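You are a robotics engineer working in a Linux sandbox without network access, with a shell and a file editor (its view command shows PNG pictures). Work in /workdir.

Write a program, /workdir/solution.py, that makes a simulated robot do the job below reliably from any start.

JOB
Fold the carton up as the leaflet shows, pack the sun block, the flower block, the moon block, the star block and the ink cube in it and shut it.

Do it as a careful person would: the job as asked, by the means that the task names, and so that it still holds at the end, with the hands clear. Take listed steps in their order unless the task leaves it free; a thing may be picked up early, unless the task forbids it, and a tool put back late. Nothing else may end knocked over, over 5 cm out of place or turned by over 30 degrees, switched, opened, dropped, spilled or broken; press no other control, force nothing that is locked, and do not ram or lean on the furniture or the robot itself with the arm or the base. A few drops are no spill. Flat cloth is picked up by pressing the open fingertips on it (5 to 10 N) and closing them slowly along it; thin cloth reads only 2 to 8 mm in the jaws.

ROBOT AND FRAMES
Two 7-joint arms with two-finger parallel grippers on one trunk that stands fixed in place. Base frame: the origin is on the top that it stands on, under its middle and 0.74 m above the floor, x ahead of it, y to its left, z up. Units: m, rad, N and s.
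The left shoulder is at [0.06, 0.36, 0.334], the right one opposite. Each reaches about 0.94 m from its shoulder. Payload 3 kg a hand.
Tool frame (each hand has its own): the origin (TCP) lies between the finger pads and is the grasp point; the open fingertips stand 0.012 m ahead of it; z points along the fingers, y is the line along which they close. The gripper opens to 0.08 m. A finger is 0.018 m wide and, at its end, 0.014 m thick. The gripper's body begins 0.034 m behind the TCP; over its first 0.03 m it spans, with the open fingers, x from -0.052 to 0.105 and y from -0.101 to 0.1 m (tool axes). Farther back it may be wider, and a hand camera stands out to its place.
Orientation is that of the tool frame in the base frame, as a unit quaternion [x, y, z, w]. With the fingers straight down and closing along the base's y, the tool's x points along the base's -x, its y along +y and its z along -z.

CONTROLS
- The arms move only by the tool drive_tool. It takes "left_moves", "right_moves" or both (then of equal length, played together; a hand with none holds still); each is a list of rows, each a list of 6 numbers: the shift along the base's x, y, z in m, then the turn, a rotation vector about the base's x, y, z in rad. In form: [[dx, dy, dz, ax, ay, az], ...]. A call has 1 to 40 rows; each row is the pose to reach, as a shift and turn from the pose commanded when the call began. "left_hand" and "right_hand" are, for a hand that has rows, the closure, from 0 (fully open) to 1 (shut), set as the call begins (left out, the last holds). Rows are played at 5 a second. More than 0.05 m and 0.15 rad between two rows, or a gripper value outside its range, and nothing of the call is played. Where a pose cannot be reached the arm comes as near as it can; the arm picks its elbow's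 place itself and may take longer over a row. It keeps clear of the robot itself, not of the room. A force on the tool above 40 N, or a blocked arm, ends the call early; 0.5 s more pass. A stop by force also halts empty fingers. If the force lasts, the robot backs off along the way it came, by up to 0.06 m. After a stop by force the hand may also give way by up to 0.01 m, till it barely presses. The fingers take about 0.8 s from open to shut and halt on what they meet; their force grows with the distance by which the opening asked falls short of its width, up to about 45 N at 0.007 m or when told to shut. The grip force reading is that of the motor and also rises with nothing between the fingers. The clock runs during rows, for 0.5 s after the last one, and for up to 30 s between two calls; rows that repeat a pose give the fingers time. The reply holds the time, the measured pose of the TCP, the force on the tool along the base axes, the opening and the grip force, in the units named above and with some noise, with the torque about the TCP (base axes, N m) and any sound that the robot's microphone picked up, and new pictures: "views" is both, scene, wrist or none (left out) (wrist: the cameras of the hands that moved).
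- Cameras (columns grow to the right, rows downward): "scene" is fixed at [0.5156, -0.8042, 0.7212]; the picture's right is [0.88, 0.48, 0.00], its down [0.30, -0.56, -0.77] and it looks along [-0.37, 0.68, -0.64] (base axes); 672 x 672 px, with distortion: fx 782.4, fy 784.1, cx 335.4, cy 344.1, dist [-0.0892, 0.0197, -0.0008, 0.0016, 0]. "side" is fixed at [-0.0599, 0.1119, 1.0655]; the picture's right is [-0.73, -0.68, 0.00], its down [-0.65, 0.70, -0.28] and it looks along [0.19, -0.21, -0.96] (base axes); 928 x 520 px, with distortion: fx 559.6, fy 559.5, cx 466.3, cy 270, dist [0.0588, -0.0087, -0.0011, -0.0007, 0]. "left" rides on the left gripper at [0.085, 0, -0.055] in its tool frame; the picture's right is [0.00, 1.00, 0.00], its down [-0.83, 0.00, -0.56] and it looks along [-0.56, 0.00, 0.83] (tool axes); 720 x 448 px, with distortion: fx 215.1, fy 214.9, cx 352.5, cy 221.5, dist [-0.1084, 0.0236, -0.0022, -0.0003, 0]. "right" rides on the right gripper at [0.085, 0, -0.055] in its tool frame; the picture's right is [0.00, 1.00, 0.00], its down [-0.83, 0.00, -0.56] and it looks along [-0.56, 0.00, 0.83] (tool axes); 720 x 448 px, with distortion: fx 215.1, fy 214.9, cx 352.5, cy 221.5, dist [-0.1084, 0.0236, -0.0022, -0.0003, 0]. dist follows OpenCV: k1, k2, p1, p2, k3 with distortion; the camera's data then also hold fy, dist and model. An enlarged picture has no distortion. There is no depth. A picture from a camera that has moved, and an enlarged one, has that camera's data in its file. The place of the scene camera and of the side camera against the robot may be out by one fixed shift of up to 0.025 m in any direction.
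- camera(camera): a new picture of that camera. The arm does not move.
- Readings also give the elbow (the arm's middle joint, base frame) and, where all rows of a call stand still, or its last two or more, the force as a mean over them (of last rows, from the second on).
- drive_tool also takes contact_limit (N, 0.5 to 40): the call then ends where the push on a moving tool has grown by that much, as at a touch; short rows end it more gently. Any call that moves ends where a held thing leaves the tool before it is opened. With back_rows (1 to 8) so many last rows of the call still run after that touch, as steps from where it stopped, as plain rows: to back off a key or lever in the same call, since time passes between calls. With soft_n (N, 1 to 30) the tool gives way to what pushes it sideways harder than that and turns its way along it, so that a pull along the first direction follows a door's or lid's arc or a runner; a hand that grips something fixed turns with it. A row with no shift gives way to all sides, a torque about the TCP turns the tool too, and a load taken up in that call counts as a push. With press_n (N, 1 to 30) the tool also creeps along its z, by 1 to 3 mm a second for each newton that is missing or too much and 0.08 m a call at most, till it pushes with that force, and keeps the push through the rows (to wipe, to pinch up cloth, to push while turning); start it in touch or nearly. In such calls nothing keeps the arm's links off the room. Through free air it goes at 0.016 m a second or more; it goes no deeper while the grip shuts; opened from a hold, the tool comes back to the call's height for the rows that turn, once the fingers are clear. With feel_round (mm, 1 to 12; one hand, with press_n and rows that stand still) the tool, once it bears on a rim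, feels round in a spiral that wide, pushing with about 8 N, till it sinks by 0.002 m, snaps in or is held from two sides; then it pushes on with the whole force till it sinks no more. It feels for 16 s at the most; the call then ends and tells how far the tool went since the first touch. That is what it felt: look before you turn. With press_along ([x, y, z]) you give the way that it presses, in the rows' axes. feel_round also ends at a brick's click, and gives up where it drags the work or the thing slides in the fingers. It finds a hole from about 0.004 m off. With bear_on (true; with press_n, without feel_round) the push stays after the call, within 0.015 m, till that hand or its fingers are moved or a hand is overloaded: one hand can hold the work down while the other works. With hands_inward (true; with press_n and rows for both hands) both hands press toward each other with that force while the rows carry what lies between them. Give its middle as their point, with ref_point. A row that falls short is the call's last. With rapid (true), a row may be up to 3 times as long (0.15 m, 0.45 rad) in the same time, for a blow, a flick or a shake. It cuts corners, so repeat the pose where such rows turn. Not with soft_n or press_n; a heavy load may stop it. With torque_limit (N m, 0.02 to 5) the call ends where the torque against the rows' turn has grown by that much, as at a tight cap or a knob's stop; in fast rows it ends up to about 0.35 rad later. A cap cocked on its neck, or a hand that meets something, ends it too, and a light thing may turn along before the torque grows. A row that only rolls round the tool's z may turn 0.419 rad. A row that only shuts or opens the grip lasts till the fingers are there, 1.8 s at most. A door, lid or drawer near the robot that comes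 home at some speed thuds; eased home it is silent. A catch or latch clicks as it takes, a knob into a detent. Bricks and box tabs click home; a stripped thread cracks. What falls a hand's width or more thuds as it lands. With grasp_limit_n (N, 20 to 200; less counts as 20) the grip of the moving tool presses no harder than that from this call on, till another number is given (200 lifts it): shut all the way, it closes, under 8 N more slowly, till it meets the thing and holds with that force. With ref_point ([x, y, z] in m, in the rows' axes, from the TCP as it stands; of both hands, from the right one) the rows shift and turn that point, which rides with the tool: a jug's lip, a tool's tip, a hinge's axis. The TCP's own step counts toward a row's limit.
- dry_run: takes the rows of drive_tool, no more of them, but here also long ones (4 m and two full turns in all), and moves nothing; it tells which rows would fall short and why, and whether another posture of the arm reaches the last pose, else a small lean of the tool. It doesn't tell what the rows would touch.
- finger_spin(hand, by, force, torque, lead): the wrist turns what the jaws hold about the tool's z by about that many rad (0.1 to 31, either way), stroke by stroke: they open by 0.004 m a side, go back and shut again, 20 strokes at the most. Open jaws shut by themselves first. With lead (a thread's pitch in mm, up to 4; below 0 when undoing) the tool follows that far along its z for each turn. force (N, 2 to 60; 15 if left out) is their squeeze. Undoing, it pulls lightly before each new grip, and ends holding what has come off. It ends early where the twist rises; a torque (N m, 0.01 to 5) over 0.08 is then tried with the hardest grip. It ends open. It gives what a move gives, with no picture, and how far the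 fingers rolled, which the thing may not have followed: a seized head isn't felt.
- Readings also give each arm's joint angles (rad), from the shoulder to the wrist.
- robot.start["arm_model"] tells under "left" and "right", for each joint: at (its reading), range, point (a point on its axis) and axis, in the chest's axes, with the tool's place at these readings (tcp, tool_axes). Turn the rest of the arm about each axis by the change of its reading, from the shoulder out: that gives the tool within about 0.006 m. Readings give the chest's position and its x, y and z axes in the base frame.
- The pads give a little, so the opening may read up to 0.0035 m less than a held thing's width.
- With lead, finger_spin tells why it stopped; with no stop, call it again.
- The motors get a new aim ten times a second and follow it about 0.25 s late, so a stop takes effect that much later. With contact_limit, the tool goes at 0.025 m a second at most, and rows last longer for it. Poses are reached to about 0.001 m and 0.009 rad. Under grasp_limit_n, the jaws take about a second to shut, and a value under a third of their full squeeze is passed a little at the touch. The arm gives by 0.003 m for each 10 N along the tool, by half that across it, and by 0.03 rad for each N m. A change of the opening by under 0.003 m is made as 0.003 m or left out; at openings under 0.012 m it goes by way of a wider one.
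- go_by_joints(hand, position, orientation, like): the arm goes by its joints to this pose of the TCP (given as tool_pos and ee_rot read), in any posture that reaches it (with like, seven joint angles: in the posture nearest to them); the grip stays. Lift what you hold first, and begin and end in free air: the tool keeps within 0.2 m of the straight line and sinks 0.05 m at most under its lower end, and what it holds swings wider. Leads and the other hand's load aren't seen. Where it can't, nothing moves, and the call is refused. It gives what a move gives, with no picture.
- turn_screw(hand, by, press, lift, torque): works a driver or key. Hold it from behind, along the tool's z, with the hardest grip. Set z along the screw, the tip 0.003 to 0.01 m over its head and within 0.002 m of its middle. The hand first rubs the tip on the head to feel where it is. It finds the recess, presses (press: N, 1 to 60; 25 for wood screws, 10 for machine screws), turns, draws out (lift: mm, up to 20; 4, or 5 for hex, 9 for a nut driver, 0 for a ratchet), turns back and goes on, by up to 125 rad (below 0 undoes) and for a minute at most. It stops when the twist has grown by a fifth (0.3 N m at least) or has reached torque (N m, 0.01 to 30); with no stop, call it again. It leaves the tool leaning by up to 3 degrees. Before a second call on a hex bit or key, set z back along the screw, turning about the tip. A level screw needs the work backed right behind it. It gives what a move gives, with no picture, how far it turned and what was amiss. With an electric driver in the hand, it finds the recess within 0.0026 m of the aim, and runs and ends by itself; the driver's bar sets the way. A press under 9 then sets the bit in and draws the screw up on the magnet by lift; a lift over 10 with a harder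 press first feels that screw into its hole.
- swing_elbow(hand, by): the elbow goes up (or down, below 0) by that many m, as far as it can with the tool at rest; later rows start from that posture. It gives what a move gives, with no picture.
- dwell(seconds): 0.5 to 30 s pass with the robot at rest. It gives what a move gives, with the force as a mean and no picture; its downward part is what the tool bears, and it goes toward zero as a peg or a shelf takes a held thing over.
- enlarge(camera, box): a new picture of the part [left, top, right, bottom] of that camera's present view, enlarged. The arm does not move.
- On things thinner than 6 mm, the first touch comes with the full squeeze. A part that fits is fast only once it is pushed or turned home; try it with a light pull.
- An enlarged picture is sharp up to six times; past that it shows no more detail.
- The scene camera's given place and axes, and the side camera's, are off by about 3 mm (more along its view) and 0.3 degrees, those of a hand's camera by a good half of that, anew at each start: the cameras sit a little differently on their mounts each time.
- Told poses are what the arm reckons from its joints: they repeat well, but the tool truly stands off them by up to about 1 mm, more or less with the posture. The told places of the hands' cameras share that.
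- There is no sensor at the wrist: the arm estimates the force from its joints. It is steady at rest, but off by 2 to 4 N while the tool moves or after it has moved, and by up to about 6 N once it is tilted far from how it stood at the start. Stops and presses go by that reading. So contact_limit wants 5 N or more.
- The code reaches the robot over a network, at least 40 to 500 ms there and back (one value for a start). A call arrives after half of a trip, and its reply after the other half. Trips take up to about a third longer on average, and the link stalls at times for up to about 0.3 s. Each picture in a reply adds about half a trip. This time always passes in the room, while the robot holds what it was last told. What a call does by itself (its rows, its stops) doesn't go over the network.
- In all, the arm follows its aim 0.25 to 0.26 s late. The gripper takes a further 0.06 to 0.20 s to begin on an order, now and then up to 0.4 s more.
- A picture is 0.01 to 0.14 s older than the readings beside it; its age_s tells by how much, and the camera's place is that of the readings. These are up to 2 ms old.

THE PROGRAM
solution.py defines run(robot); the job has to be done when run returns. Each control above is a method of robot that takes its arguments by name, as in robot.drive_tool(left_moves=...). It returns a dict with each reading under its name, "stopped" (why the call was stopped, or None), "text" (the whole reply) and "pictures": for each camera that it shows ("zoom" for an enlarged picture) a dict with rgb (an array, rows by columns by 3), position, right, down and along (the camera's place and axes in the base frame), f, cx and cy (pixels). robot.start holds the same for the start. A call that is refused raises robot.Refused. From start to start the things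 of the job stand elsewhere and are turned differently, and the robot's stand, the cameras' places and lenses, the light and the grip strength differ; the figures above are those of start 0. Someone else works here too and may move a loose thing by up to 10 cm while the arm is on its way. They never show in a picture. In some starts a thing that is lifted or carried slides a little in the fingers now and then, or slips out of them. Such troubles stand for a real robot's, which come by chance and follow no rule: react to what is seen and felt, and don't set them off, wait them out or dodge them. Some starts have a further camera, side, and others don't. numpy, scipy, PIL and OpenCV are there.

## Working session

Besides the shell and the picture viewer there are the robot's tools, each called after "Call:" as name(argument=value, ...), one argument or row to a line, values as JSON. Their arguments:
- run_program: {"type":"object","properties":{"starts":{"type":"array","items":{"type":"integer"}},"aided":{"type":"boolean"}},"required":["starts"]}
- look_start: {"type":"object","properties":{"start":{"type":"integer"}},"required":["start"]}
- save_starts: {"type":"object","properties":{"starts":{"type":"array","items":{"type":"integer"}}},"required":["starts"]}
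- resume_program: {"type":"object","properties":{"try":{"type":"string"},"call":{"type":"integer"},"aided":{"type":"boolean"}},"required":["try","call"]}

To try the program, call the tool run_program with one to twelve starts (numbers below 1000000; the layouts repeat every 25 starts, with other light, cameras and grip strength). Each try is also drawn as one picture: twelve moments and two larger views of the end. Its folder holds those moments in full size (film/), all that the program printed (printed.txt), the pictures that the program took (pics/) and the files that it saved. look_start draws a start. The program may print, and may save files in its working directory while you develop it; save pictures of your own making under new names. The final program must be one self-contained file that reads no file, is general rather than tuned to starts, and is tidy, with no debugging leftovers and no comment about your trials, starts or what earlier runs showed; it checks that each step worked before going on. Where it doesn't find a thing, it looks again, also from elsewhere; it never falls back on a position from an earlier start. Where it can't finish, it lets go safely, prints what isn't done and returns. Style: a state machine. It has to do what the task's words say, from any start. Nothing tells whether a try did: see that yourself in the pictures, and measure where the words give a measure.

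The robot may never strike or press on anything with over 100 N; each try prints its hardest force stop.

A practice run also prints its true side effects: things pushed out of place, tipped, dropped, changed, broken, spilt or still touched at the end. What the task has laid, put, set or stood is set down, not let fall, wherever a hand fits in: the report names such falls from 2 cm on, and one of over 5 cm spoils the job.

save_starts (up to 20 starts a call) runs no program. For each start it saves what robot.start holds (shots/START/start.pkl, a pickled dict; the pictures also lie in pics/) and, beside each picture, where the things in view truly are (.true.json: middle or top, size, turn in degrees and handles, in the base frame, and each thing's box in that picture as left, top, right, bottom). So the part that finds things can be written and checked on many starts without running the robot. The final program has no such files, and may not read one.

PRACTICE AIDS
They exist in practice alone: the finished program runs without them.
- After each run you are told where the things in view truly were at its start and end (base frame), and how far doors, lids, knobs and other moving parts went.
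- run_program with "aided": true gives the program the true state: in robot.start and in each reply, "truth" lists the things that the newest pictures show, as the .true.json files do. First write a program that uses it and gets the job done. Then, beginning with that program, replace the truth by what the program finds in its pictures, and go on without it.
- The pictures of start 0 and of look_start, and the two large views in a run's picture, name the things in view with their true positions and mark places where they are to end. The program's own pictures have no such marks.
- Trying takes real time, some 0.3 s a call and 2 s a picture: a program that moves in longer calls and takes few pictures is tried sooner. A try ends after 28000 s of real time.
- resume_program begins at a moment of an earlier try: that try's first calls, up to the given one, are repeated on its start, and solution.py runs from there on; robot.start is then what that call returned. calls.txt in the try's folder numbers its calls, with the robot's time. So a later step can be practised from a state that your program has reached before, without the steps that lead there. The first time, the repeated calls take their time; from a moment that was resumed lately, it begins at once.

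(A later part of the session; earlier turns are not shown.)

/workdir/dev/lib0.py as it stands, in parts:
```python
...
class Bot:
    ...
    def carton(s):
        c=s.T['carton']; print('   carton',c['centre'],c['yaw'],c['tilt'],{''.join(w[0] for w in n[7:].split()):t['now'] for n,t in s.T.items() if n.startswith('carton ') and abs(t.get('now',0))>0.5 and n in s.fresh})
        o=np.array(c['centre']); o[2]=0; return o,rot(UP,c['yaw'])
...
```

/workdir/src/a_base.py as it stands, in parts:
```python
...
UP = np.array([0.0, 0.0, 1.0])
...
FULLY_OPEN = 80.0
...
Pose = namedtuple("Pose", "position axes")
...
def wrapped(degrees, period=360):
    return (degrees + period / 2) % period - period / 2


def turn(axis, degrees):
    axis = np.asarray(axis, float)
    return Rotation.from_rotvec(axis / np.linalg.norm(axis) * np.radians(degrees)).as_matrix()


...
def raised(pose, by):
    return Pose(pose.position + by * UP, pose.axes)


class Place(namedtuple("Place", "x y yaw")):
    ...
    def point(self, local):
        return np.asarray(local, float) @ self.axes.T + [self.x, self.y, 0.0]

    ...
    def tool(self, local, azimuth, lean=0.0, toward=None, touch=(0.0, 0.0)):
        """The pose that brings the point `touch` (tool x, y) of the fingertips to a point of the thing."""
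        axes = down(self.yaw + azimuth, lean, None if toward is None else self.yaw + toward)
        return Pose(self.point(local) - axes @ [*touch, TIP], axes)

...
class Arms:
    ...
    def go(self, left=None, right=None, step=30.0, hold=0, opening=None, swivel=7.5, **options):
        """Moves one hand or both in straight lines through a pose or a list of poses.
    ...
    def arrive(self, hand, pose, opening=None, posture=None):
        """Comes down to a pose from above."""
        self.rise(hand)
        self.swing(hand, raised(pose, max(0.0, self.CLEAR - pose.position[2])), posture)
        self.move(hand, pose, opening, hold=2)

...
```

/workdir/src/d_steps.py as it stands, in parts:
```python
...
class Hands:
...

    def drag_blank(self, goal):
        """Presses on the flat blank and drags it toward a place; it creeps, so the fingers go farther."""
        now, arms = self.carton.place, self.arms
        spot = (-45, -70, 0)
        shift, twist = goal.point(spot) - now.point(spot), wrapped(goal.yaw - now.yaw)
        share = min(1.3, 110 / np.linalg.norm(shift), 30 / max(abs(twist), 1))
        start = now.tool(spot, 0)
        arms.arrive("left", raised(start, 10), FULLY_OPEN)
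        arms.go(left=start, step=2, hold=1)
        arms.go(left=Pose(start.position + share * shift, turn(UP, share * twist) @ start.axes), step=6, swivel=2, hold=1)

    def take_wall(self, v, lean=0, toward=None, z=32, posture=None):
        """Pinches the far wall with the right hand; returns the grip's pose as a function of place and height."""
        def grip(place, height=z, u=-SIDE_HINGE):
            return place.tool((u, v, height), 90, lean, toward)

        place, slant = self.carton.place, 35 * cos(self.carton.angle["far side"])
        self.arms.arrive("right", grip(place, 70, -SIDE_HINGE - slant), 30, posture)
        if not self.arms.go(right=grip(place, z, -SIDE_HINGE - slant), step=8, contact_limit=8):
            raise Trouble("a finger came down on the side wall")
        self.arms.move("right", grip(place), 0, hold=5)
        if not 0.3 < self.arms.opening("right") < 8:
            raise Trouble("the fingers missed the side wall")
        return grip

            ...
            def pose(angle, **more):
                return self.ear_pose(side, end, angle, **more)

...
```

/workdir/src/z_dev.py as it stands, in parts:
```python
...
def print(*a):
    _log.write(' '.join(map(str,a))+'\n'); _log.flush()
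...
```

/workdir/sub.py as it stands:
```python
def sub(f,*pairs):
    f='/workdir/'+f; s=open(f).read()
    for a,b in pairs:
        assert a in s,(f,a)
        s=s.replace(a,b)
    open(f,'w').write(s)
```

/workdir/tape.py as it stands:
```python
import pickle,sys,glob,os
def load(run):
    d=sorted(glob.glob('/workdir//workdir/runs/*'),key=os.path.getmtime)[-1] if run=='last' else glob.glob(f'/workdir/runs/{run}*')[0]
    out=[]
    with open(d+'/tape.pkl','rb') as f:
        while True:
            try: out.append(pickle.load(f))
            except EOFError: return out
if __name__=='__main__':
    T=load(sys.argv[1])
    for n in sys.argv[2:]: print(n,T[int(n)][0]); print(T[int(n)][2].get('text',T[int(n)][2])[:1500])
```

Call:
run_program(
  starts=[7],
  aided=true,
)

```text
start 7: the program ran to its end; ended at 152 s after 84 calls; force stops 0; side effects: order tray was pushed out of place; gift box is still touched; gift box front is still touched; gift box roll is still touched; picture: runs/059_start7/film.png
truly, at the start (base frame, m): carton middle [0.107, -0.188, 0.002], turned 162.0 degrees; sun block middle [0.035, 0.104, 0.014], turned -85.0 degrees; carton inside top [0.107, -0.19, 0.003], turned 162.0 degrees; flower block middle [0.096, 0.109, 0.014], turned -85.0 degrees; moon block middle [0.218, 0.119, 0.014], turned -85.0 degrees; star block middle [0.278, 0.125, 0.014], turned -85.0 degrees; ink cube middle [0.157, 0.114, 0.014], turned -85.0 degrees; yellow t-shirt middle [0.481, 0.3, 0.036], its own corners (two of the hem, then the upper outer ends) [[0.402, 0.295, 0.005], [0.474, 0.303, 0.005], [0.53, 0.201, 0.005], [0.426, 0.376, 0.005]], the middle of its top edge [0.565, 0.277, 0.009], 20% lying open; blue basket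 middle [0.478, 0.29, 0.04], turned -90.0 degrees; box folding leaflet middle [0.401, -0.256, 0.133], turned -91.0 degrees
truly, at the end (base frame, m): carton middle [0.247, -0.118, 0.002], turned 177.0 degrees; sun block middle [0.058, 0.211, 0.014], turned -90.0 degrees; carton inside top [0.247, -0.12, 0.003], turned 177.0 degrees; flower block middle [0.119, 0.212, 0.014], turned -90.0 degrees; moon block middle [0.241, 0.212, 0.014], turned -90.0 degrees; star block middle [0.302, 0.212, 0.014], turned -90.0 degrees; ink cube middle [0.18, 0.212, 0.014], turned -90.0 degrees; carton front wall middle [0.253, -0.022, 0.002], turned to -0.0 degrees (shut 90.0, open 0.0); carton left front ear middle [0.358, -0.027, 0.002], turned to 0.0 degrees (shut 90.0, open 0.0); carton wall top middle [0.254, 0.006, 0.002], turned to 0.1 degrees (shut 90.0, open 0.0); carton left side middle [0.353, -0.124, 0.002], turned to 0.0 degrees (shut 90.0, open 0.0); carton inner wall middle [0.256, 0.033, 0.002], turned to 0.1 degrees (shut 90.0, open 0.0); carton right front ear middle [0.147, -0.015, 0.002], turned to 0.0 degrees (shut 90.0, open 0.0); carton right side middle [0.141, -0.112, 0.002], turned to 0.1 degrees (shut 90.0, open 0.0); carton back wall middle [0.242, -0.214, 0.002], turned to 0.0 degrees (shut 90.0, open 0.0); carton left back ear middle [0.347, -0.22, 0.002], turned to 0.0 degrees (shut 90.0, open 0.0)
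truly, parts that move: carton inner wall turns from 90 (shut) to 0 (open) degrees: 0 at the start, 0 to 0.2 on the way, 0.1 at the end; carton wall top turns from 90 (shut) to 0 (open) degrees: -0 at the start, -0.1 to 0.2 on the way, 0.1 at the end; carton left front ear turns from 90 (shut) to 0 (open) degrees: -0 at the start, -0 to -0 on the way, 0 at the end; carton front wall turns from 90 (shut) to 0 (open) degrees: -0 at the start, -0 to -0 on the way, -0 at the end; carton left lid wing turns from 90 (shut) to 0 (open) degrees: 0 at the start, 0 to 0 on the way, 0 at the end; carton left back ear turns from 90 (shut) to 0 (open) degrees: 0 at the start, 0 to 0 on the way, 0 at the end; carton left side turns from 90 (shut) to 0 (open) degrees: -0 at the start, -0 to -0 on the way, 0 at the end; carton right front ear turns from 90 (shut) to 0 (open) degrees: -0 at the start, -0 to -0 on the way, 0 at the end
```

```bash
cd /workdir && ./lg 059 | grep -v '^#[0-9]*  \+File\|~~\|\^^' | head -50;  ./lg 059 28 62 | head -60
```

```text
/workdir/runs/059_start7
#0 STATE survey
#4   truth [ 107. -188.  162.] 
#4 STATE clear_leaflet
#16 STATE clear_tray
#28 STATE place_blank
#31   truth [ 107. -188.  162.] 
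#38   truth [ 165. -163.  163.] 
#45   truth [ 222. -134.  167.] 
#52   truth [ 237. -123.  171.] 
#59   truth [ 241. -120.  173.] 
#66   truth [ 243. -118.  175.] 
#73   truth [ 244. -118.  176.] 
#80   truth [ 246. -118.  176.] 
#84 too often place_blank
/workdir/runs/059_start7
#28 enlar
STATE place_blank
#29 go_by r=350,-481,330 F=1,-1,-2 op=18
#30 go_by l=240,-150,260 F=2,-1,0 op=40
#31 enlar
  truth [ 107. -188.  162.] 
#32 go_by l=171,-136,140 F=1,0,0 op=40
#33 drive l=172,-135,23 F=0,-0,1 op=80
#34 drive l=172,-136,15 F=1,1,6 op=80
#35 drive l=262,-73,15 F=-2,-3,8 op=80
STATE place_blank
#36 drive l=262,-73,140 F=0,-0,-0 op=80
#37 go_by l=240,-150,260 F=-0,0,0 op=80
#38 enlar
  truth [ 165. -163.  163.] 
#39 go_by l=229,-110,140 F=0,-0,1 op=80
#40 drive l=229,-109,23 F=1,-1,1 op=80
#41 drive l=229,-110,15 F=-0,1,6 op=80
#42 drive l=312,-37,15 F=-2,-1,7 op=80
STATE place_blank
#43 drive l=312,-37,140 F=-1,-1,-1 op=80
#44 go_by l=240,-151,260 F=0,-1,-0 op=80
#45 enlar
  truth [ 222. -134.  167.] 
#46 go_by l=282,-76,140 F=-0,-2,1 op=80
#47 drive l=282,-76,23 F=0,-0,1 op=80
#48 drive l=282,-76,15 F=-0,1,7 op=80
#49 drive l=301,-42,15 F=-1,-2,8 op=80
STATE place_blank
#50 drive l=302,-42,140 F=-1,-1,0 op=80
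#51 go_by l=240,-150,260 F=-0,0,0 op=80
#52 enlar
  truth [ 237. -123.  171.] 
#53 go_by l=293,-61,140 F=0,-2,2 op=80
#54 drive l=292,-61,23 F=0,1,1 op=80
#55 drive l=293,-61,15 F=0,2,6 op=80
#56 drive l=298,-47,15 F=-2,-2,6 op=80
STATE place_blank
#57 drive l=298,-46,140 F=0,-0,-1 op=80
#58 go_by l=253,-150,259 F=2,0,-1 op=80
#59 enlar
  truth [ 241. -120.  173.] 
#60 go_by l=294,-56,140 F=1,-1,2 op=80
#61 drive l=294,-56,23 F=-0,1,0 op=80
#62 drive l=295,-56,15 F=-0,1,6 op=80
```

```bash
cd /workdir && python3 - <<'E'
from sub import sub
sub('src/d_steps.py',('''        share = min(1.3, 110 / np.linalg.norm(shift), 30 / max(abs(twist), 1))
''','''        shift, twist = shift * min(1.2, 130 / np.linalg.norm(shift)), np.clip(1.6 * twist, -40, 40)
'''),('''        arms.go(left=Pose(start.position + share * shift, turn(UP, share * twist) @ start.axes), step=6, swivel=2, hold=1)
''','''        arms.go(left=Pose(start.position + shift, turn(UP, twist) @ start.axes), step=25, swivel=8, hold=1)
'''))
E
./mk 059 31
```

```text
ok ('/workdir/runs/059_start7/tape.pkl',31)
```

Call:
resume_program(
  try="059_start7",
  call=31,
  aided=true,
)

```text
start 7: the program ran to its end; ended at 76 s after 4 calls; force stops 1, the hardest at 40 N; side effects: order tray was pushed out of place; picture: runs/060_start7/film.png
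truly, at the start (base frame, m): carton middle [0.107, -0.188, 0.002], turned 162.0 degrees; sun block middle [0.035, 0.104, 0.014], turned -85.0 degrees; carton inside top [0.107, -0.19, 0.003], turned 162.0 degrees; flower block middle [0.096, 0.109, 0.014], turned -85.0 degrees; moon block middle [0.218, 0.119, 0.014], turned -85.0 degrees; star block middle [0.278, 0.125, 0.014], turned -85.0 degrees; ink cube middle [0.157, 0.114, 0.014], turned -85.0 degrees; yellow t-shirt middle [0.481, 0.3, 0.036], its own corners (two of the hem, then the upper outer ends) [[0.402, 0.295, 0.005], [0.474, 0.303, 0.005], [0.53, 0.201, 0.005], [0.426, 0.376, 0.005]], the middle of its top edge [0.565, 0.277, 0.009], 20% lying open; blue basket middle [0.478, 0.29, 0.04], turned -90.0 degrees; box folding leaflet middle [0.401, -0.256, 0.133], turned -91.0 degrees
truly, at the end (base frame, m): carton middle [0.124, -0.181, 0.002], turned 163.0 degrees; sun block middle [0.058, 0.211, 0.014], turned -90.0 degrees; carton inside top [0.123, -0.183, 0.003], turned 163.0 degrees; flower block middle [0.119, 0.212, 0.014], turned -90.0 degrees; moon block middle [0.241, 0.212, 0.014], turned -90.0 degrees; star block middle [0.302, 0.212, 0.014], turned -90.0 degrees; ink cube middle [0.18, 0.212, 0.014], turned -90.0 degrees; carton left front ear middle [0.253, -0.118, 0.002], turned to 0.0 degrees (shut 90.0, open 0.0); carton front wall middle [0.152, -0.089, 0.002], turned to 0.0 degrees (shut 90.0, open 0.0); carton wall top middle [0.16, -0.062, 0.002], turned to -0.3 degrees (shut 90.0, open 0.0); carton inner wall middle [0.167, -0.036, 0.002], turned to 0.3 degrees (shut 90.0, open 0.0); carton left side middle [0.226, -0.212, 0.002], turned to 0.1 degrees (shut 90.0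, open 0.0); carton right front ear middle [0.05, -0.057, 0.002], turned to 0.1 degrees (shut 90.0, open 0.0); carton right side middle [0.022, -0.151, 0.002], turned to 0.0 degrees (shut 90.0, open 0.0); carton left back ear middle [0.198, -0.303, 0.002], turned to 0.1 degrees (shut 90.0, open 0.0); carton back wall middle [0.096, -0.273, 0.002], turned to -0.0 degrees (shut 90.0, open 0.0)
truly, parts that move: carton inner wall turns from 90 (shut) to 0 (open) degrees: 0 at the start, 0 to 0.3 on the way, 0.3 at the end; carton wall top turns from 90 (shut) to 0 (open) degrees: -0 at the start, -0.3 to 0.2 on the way, -0.3 at the end; carton left front ear turns from 90 (shut) to 0 (open) degrees: -0 at the start, -0 to -0 on the way, 0 at the end; carton front wall turns from 90 (shut) to 0 (open) degrees: -0 at the start, -0 to -0 on the way, 0 at the end; carton left lid wing turns from 90 (shut) to 0 (open) degrees: 0 at the start, 0 to 0 on the way, 0 at the end; carton left back ear turns from 90 (shut) to 0 (open) degrees: 0 at the start, 0 to 0.1 on the way, 0.1 at the end; carton left side turns from 90 (shut) to 0 (open) degrees: -0 at the start, -0 to 0.1 on the way, 0.1 at the end; carton right front ear turns from 90 (shut) to 0 (open) degrees: -0 at the start, -0 to 0.1 on the way, 0.1 at the end
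```

```bash
cd /workdir && ./lg 060 | grep -v '^#[0-9]*  \+File\|~~\|\^^' | head; python3 -c "
from tape import load
T=load('060')
for i in (34,35):
    print('\n'.join(l for l in T[i][2]['text'].split('\n') if not l.startswith(('right','chest','head')))); print('---')
"; grep -n "press_n\|drag" dev/s*.py | head -20
```

```text
/workdir/runs/060_start7
 === live from here
#31   truth [ 107. -188.  162.] 
#35 drive l=212,-107,15 F=1,-2,0 op=80 STOP stopped in row 4 (left hand): the force on the tool passed its limit at 40 N (the readings are from after the stop); the
#35 Traceback (most recent call last):
#35     try: _inner(_Tape(robot))
#35     state = getattr(job, state)()
#35     self.hands.drag_blank(SIDES_PLACE)
#35     arms.go(left=Pose(start.position + shift, turn(UP, twist) @ start.axes), step=25, swivel=8, hold=1)
#35     raise Trouble(stopped)
t: 74.2
left_tool_pos: [0.1715, -0.1357, 0.0152]
left_ee_rot: [0.157, 0.988, 0.001, 0.0]
left_wrist_force: [0.9, 2.0, 6.9]
left_ft_torque: [0.12, 0.14, 0.29]
left_opening: 0.0799
left_grasp_force: 0.4
left_joint angles: [1.367, 0.527, -0.014, 2.321, 0.023, 0.295, 1.016]
left_elbow: [0.108, 0.1348, 0.5659]
left joints allow a turn about the tool's z of: [5.411, -1.571]
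---
t: 75.5
left_tool_pos: [0.2125, -0.1067, 0.0154]
left_ee_rot: [0.057, 0.998, 0.002, -0.001]
left_wrist_force: [0.9, -1.9, 0.5]
left_ft_torque: [0.28, 0.11, 0.04]
left_opening: 0.0799
left_grasp_force: 0.0
left_joint angles: [1.312, 0.501, -0.044, 2.377, 0.087, 0.269, 1.077]
left_elbow: [0.121, 0.1441, 0.5722]
left joints allow a turn about the tool's z of: [5.585, -1.571]
stops so far: 1, the hardest at 40 N
stopped in row 4 (left hand): the force on the tool passed its limit at 40 N (the readings are from after the stop); the commanded pose is now the measured one
---
```

```bash
cd /workdir && python3 - <<'E'
from sub import sub
s=open('src/d_steps.py').read()
a=s.index('    def drag_blank'); b=s.index('    def take_wall')
s=s[:a]+'''    def drag_blank(self, goal):
        """Presses on the flat blank, drags it toward a place and twists it; the fingers creep, so they go farther."""
        now, arms = self.carton.place, self.arms
        spot = (-45, -30, 0)
        shift, twist = goal.point(spot) - now.point(spot), wrapped(goal.yaw - now.yaw)
        shift *= min(1.4, 120 / np.linalg.norm(shift))
        start = now.tool(spot, 0)
        arms.arrive("left", raised(start, 10), FULLY_OPEN)
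        arms.go(left=start, step=2, hold=2)
        touch = arms.pose("left").position[2] - start.position[2]
        end = raised(Pose(start.position + shift, start.axes), np.clip(touch - 1.5, -1, 2))
        arms.go(left=end, step=8, hold=2)
        arms.go(left=Pose(end.position, turn(UP, np.clip(1.3 * twist, -40, 40)) @ end.axes), swivel=12, hold=2)

'''+s[b:]
open('src/d_steps.py','w').write(s)
E
./fk 7 2>&1| cut -c1-200 | grep 'drag'; ./fk 4 2>&1| cut -c1-200 | grep 'drag'; ./fk 11 2>&1| cut -c1-200 | grep 'drag';  ./mk 059 31
```

```text
ok ('/workdir/runs/059_start7/tape.pkl',31)
```

```bash
cd /workdir && python3 - <<'E'
from sub import sub
sub('src/d_steps.py',('''        touch = arms.pose("left").position[2] - start.position[2]
        end = raised(Pose(start.position + shift, start.axes), np.clip(touch - 1.5, -1, 2))
        arms.go(left=end, step=8, hold=2)
''','''        start = raised(start, np.clip(arms.pose("left").position[2] - start.position[2] - 1.6, -1, 2))
        end = Pose(start.position + shift, start.axes)
        arms.go(left=[start, end], step=8, hold=2)
'''))
E
./mk 059 31
```

```text
ok ('/workdir/runs/059_start7/tape.pkl',31)
```

Call:
resume_program(
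  try="059_start7",
  call=31,
  aided=true,
)

```text
start 7: the program ran to its end; ended at 104 s after 20 calls; force stops 1, the hardest at 40 N; side effects: order tray was pushed out of place; picture: runs/061_start7/film.png
truly, at the start (base frame, m): carton middle [0.107, -0.188, 0.002], turned 162.0 degrees; sun block middle [0.035, 0.104, 0.014], turned -85.0 degrees; carton inside top [0.107, -0.19, 0.003], turned 162.0 degrees; flower block middle [0.096, 0.109, 0.014], turned -85.0 degrees; moon block middle [0.218, 0.119, 0.014], turned -85.0 degrees; star block middle [0.278, 0.125, 0.014], turned -85.0 degrees; ink cube middle [0.157, 0.114, 0.014], turned -85.0 degrees; yellow t-shirt middle [0.481, 0.3, 0.036], its own corners (two of the hem, then the upper outer ends) [[0.402, 0.295, 0.005], [0.474, 0.303, 0.005], [0.53, 0.201, 0.005], [0.426, 0.376, 0.005]], the middle of its top edge [0.565, 0.277, 0.009], 20% lying open; blue basket middle [0.478, 0.29, 0.04], turned -90.0 degrees; box folding leaflet middle [0.401, -0.256, 0.133], turned -91.0 degrees
truly, at the end (base frame, m): carton middle [0.216, -0.143, 0.002], turned 166.0 degrees; sun block middle [0.058, 0.211, 0.014], turned -90.0 degrees; carton inside top [0.215, -0.144, 0.003], turned 166.0 degrees; flower block middle [0.119, 0.212, 0.014], turned -90.0 degrees; moon block middle [0.241, 0.212, 0.014], turned -90.0 degrees; star block middle [0.302, 0.212, 0.014], turned -90.0 degrees; ink cube middle [0.18, 0.212, 0.014], turned -90.0 degrees; carton left side middle [0.319, -0.168, 0.002], turned to 0.0 degrees (shut 90.0, open 0.0); carton front wall middle [0.239, -0.049, 0.002], turned to 0.0 degrees (shut 90.0, open 0.0); carton left front ear middle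 [0.342, -0.073, 0.002], turned to 0.1 degrees (shut 90.0, open 0.0); carton wall top middle [0.245, -0.022, 0.002], turned to -0.0 degrees (shut 90.0, open 0.0); carton inner wall middle [0.252, 0.005, 0.002], turned to 0.2 degrees (shut 90.0, open 0.0); carton back wall middle [0.193, -0.236, 0.002], turned to -0.0 degrees (shut 90.0, open 0.0); carton left back ear middle [0.296, -0.261, 0.002], turned to 0.1 degrees (shut 90.0, open 0.0); carton right side middle [0.113, -0.118, 0.002], turned to 0.1 degrees (shut 90.0, open 0.0); carton right front ear middle [0.136, -0.023, 0.002], turned to 0.1 degrees (shut 90.0, open 0.0)
truly, parts that move: carton left front ear turns from 90 (shut) to 0 (open) degrees: -0 at the start, -0 to 0.1 on the way, 0.1 at the end; carton left side turns from 90 (shut) to 0 (open) degrees: -0 at the start, -0 to -0 on the way, 0 at the end; carton front wall turns from 90 (shut) to 0 (open) degrees: -0 at the start, -0 to -0 on the way, 0 at the end; carton wall top turns from 90 (shut) to 0 (open) degrees: -0 at the start, -0.1 to -0 on the way, -0 at the end; carton inner wall turns from 90 (shut) to 0 (open) degrees: 0 at the start, 0 to 0.2 on the way, 0.2 at the end; carton left back ear turns from 90 (shut) to 0 (open) degrees: 0 at the start, 0 to 0.1 on the way, 0.1 at the end; carton back wall turns from 90 (shut) to 0 (open) degrees: -0 at the start, -0 to -0 on the way, -0 at the end; carton right front ear turns from 90 (shut) to 0 (open) degrees: -0 at the start, -0 to 0.1 on the way, 0.1 at the end
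```

```bash
cd /workdir && ./lg 061 31 52 | head -32
```

```text
/workdir/runs/061_start7
#31 enlar
  truth [ 107. -188.  162.] 
#32 go_by l=160,-173,140 F=1,-0,1 op=40
#33 drive l=159,-174,24 F=1,1,1 op=80
#34 drive l=159,-174,15 F=1,2,6 op=80
#35 drive l=261,-112,15 F=-3,-2,7 op=80
#36 drive l=263,-111,15 F=-0,-2,5 op=80
STATE place_blank
#37 drive l=262,-111,141 F=-0,0,-1 op=80
#38 go_by l=240,-150,260 F=1,-1,-1 op=80
#39 enlar
  truth [ 162. -173.  165.] 
#40 go_by l=214,-156,140 F=1,-0,1 op=80
#41 drive l=213,-156,24 F=-0,-0,1 op=80
#42 drive l=213,-156,15 F=-1,1,6 op=80
#43 drive l=308,-81,15 F=-4,-3,7 op=80
#44 drive l=309,-81,15 F=0,-1,4 op=80
STATE place_blank
#45 drive l=308,-81,140 F=0,-1,-1 op=80
#46 go_by l=240,-150,260 F=1,-1,-0 op=80
#47 enlar
  truth [ 209. -148.  166.] 
#48 go_by l=260,-129,140 F=0,-1,2 op=80
#49 drive l=260,-130,23 F=1,-2,1 op=80
#50 drive l=260,-130,15 F=0,1,7 op=80
#51 drive l=271,-119,15 F=0,-2,2 op=80 STOP stopped in row 5 (left hand): the force on the tool passed its limit at 40 N (the readings are from after the stop); the
Traceback (most recent call last):
  File "solution.py", line 1004, in run
    try: _inner(_Tape(robot))
         ~~~~~~^^^^^^^^^^^^^^
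  File "solution.py", line 932, in run
```

```bash
cd /workdir && grep -il "drag" dev/*.py runs/*/solution.py | head -20; grep -n -i -A14 "def drag" runs/00*/solution.py runs/01*/solution.py runs/02*/solution.py | cut -c1-200 | head -60; ls runs | head -70 | tr '\n' ' '
```

```text
dev/e1.py
dev/fake2.py
runs/006_start0/solution.py
runs/007_start0/solution.py
runs/057_start7/solution.py
runs/058_start7/solution.py
runs/059_start7/solution.py
runs/060_start7/solution.py
runs/061_start7/solution.py
002_start1 004_start4 005_start5 006_start0 007_start0 008_start20 009_start20 010_start20 011_start20 012_start20 013_start20 014_start20 015_start20 016_start20 017_start20 018_start20 019_start20 020_start0 021_start20 022_start20 023_start20 024_start20 025_start20 026_start20 027_start20 028_start20 029_start20 030_start20 031_start20 032_start20 033_start20 034_start20 035_start20 036_start20 037_start20 038_start20 039_start20 040_start20 041_start20 042_start20 043_start20 044_start20 045_start20 046_start20 047_start20 048_start20 049_start20 050_start20 051_start20 052_start20 053_start20 054_start20 055_start20 056_start20 057_start7 058_start7 059_start7 060_start7 061_start7 
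```

```bash
cd /workdir && grep -n -i -B12 -A14 "drag" runs/007_start0/solution.py | cut -c1-220 | tail -50; cut -c1-170 runs/007_start0/log.txt runs/007_start0/printed.txt 2>/dev/null| head -50
```

```text
88-    def carton(s):
89-        c=s.T['carton']; print('   carton',c['centre'],c['yaw'],c['tilt'],{n[7:]:t['now'] for n,t in s.T.items() if n.startswith('carton ') and 'now' in t})
90-        o=np.array(c['centre']); o[2]=0; return o,rot(UP,c['yaw'])
91-def run(robot):
92-    b=Bot(robot)
93-    o,C=b.carton()
94-    L=b.cmd['left']; R=b.cmd['right']
95-    b.go(left=(np.r_[L[0][:2],0.40],L[1]),right=(np.r_[R[0][:2],0.40],R[1]),grip={'left':1,'right':1})
96-    b.go(right=(np.array([0.40,-0.40,0.40]),down(180)),left=(np.array([0.25,0.1,0.36]),down(135)),step=0.045)
97-    b.go(left=(o+[0,0.0,0.20],down(90)))
98-    b.go(left=(o+[0,0.0,0.02],down(90)))
99-    b.go(left=(o+[0,0.0,0.013],down(90)),hold=2,tag='press')
100:    b.by('left',[0.04,0.03,0],step=0.005,views='wrist',tag='drag');b.carton()
101-    p,R=b.cmd['left']
102-    b.go(left=(p,rot(UP,20)@R),turn=0.05,views='wrist',tag='twist');b.carton()
103:    b.by('left',[0.0,0.04,0],step=0.005,views='both',tag='drag');b.carton()
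104-    b.by('left',[0,0,0.05],views='both');b.carton()
   carton [0.136, -0.174, 0.002] 165.0 0 {}
[] #2 t=1.4 
   l p=[0.5622 0.3468 0.4001] err=[-0.3  0.3  0.1] 0.2deg F=[-0.8, -3.1, -1.8] op=0.0 g=34.6 q=[ 0.03 -0.18 -0.    2.1  -0.    1.22  0.03]
   r p=[ 0.6275 -0.1493  0.3996] err=[-0.4  0.1 -0.4] 0.2deg F=[0.4, -0.6, 0.4] op=0.0 g=32.1 q=[ 0.26  0.14  0.1   1.72 -0.01  1.28  0.36]
[] #3 t=4.5 
   l p=[0.2497 0.1007 0.36  ] err=[-0.3  0.7  0. ] 0.1deg F=[1.5, -0.4, 0.2] op=0.0 g=35.0 q=[ 0.53 -0.8   0.35  2.66  0.26  1.26 -0.09]
   r p=[ 0.4009 -0.3994  0.3999] err=[ 0.9  0.6 -0.1] 0.1deg F=[-0.2, -0.8, 0.3] op=0.0 g=32.0 q=[ 0.06 -0.7  -0.14  2.53 -0.1   1.3  -0.02]
[] #4 t=7.5 
   l p=[ 0.1357 -0.1742  0.2002] err=[-0.3 -0.2  0.2] 0.2deg F=[0.1, -0.4, 0.1] op=0.0 g=35.4 q=[ 0.69  0.21  0.74  2.24 -0.21  0.76  0.  ]
[] #5 t=9.2 
   l p=[ 0.1355 -0.1741  0.0197] err=[-0.5 -0.1 -0.3] 0.3deg F=[1.7, 0.2, 0.9] op=0.0 g=34.9 q=[ 0.93  0.64  0.44  2.18 -0.61  0.44  0.29]
[press] #6 t=10.3 
   l p=[ 0.1362 -0.1744  0.0153] err=[ 0.2 -0.4  2.3] 0.2deg F=[-0.1, 2.1, 6.0] op=0.0 g=34.5 q=[ 0.94  0.64  0.43  2.18 -0.62  0.44  0.3 ]
[drag] #7 t=12.9 
   l p=[ 0.1753 -0.1445  0.0152] err=[-0.7 -0.5  2.2] 0.3deg F=[-3.5, -3.1, 5.4] op=0.0 g=34.7 q=[ 0.85  0.6   0.42  2.26 -0.63  0.39  0.22]
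   carton [0.167, -0.152, 0.002] 163.0 0 {'inner wall': -0.0, 'wall top': -0.0, 'front wall': 0.0, 'left front ear': 0.0, 'right front ear': 0.0, 'back wall': 0.0, 'right
[twist] #8 t=14.9 
   l p=[ 0.1778 -0.1438  0.0153] err=[1.8 0.2 2.3] 0.2deg F=[1.0, -3.3, 5.5] op=0.0 g=34.8 q=[ 0.92  0.58  0.35  2.26 -0.55  0.37  0.52]
   carton [0.167, -0.152, 0.002] 163.0 0 {'inner wall': -0.0, 'wall top': -0.0, 'front wall': 0.0, 'left front ear': 0.0, 'right front ear': 0.0, 'back wall': 0.0, 'right
[drag] #9 t=17.1 
   l p=[ 0.1768 -0.1043  0.0153] err=[ 0.8 -0.3  2.3] 0.1deg F=[-0.4, -5.5, 6.3] op=0.0 g=34.5 q=[ 0.9   0.52  0.32  2.39 -0.58  0.3   0.53]
   carton [0.167, -0.136, 0.002] 164.0 0 {'inner wall': -0.0, 'wall top': -0.0, 'front wall': 0.0, 'left front ear': 0.0, 'right front ear': 0.0, 'back wall': 0.0, 'right
[] #10 t=18.3 
   l p=[ 0.176  -0.1031  0.0622] err=[-0.   0.9 -0.8] 0.1deg F=[-0.1, -2.3, -1.2] op=0.0 g=34.7 q=[ 0.81  0.39  0.45  2.44 -0.46  0.38  0.44]
   carton [0.167, -0.135, 0.002] 164.0 0 {'inner wall': -0.0, 'wall top': -0.0, 'front wall': 0.0, 'left front ear': 0.0, 'right front ear': 0.0, 'back wall': -0.0, 'righ
```

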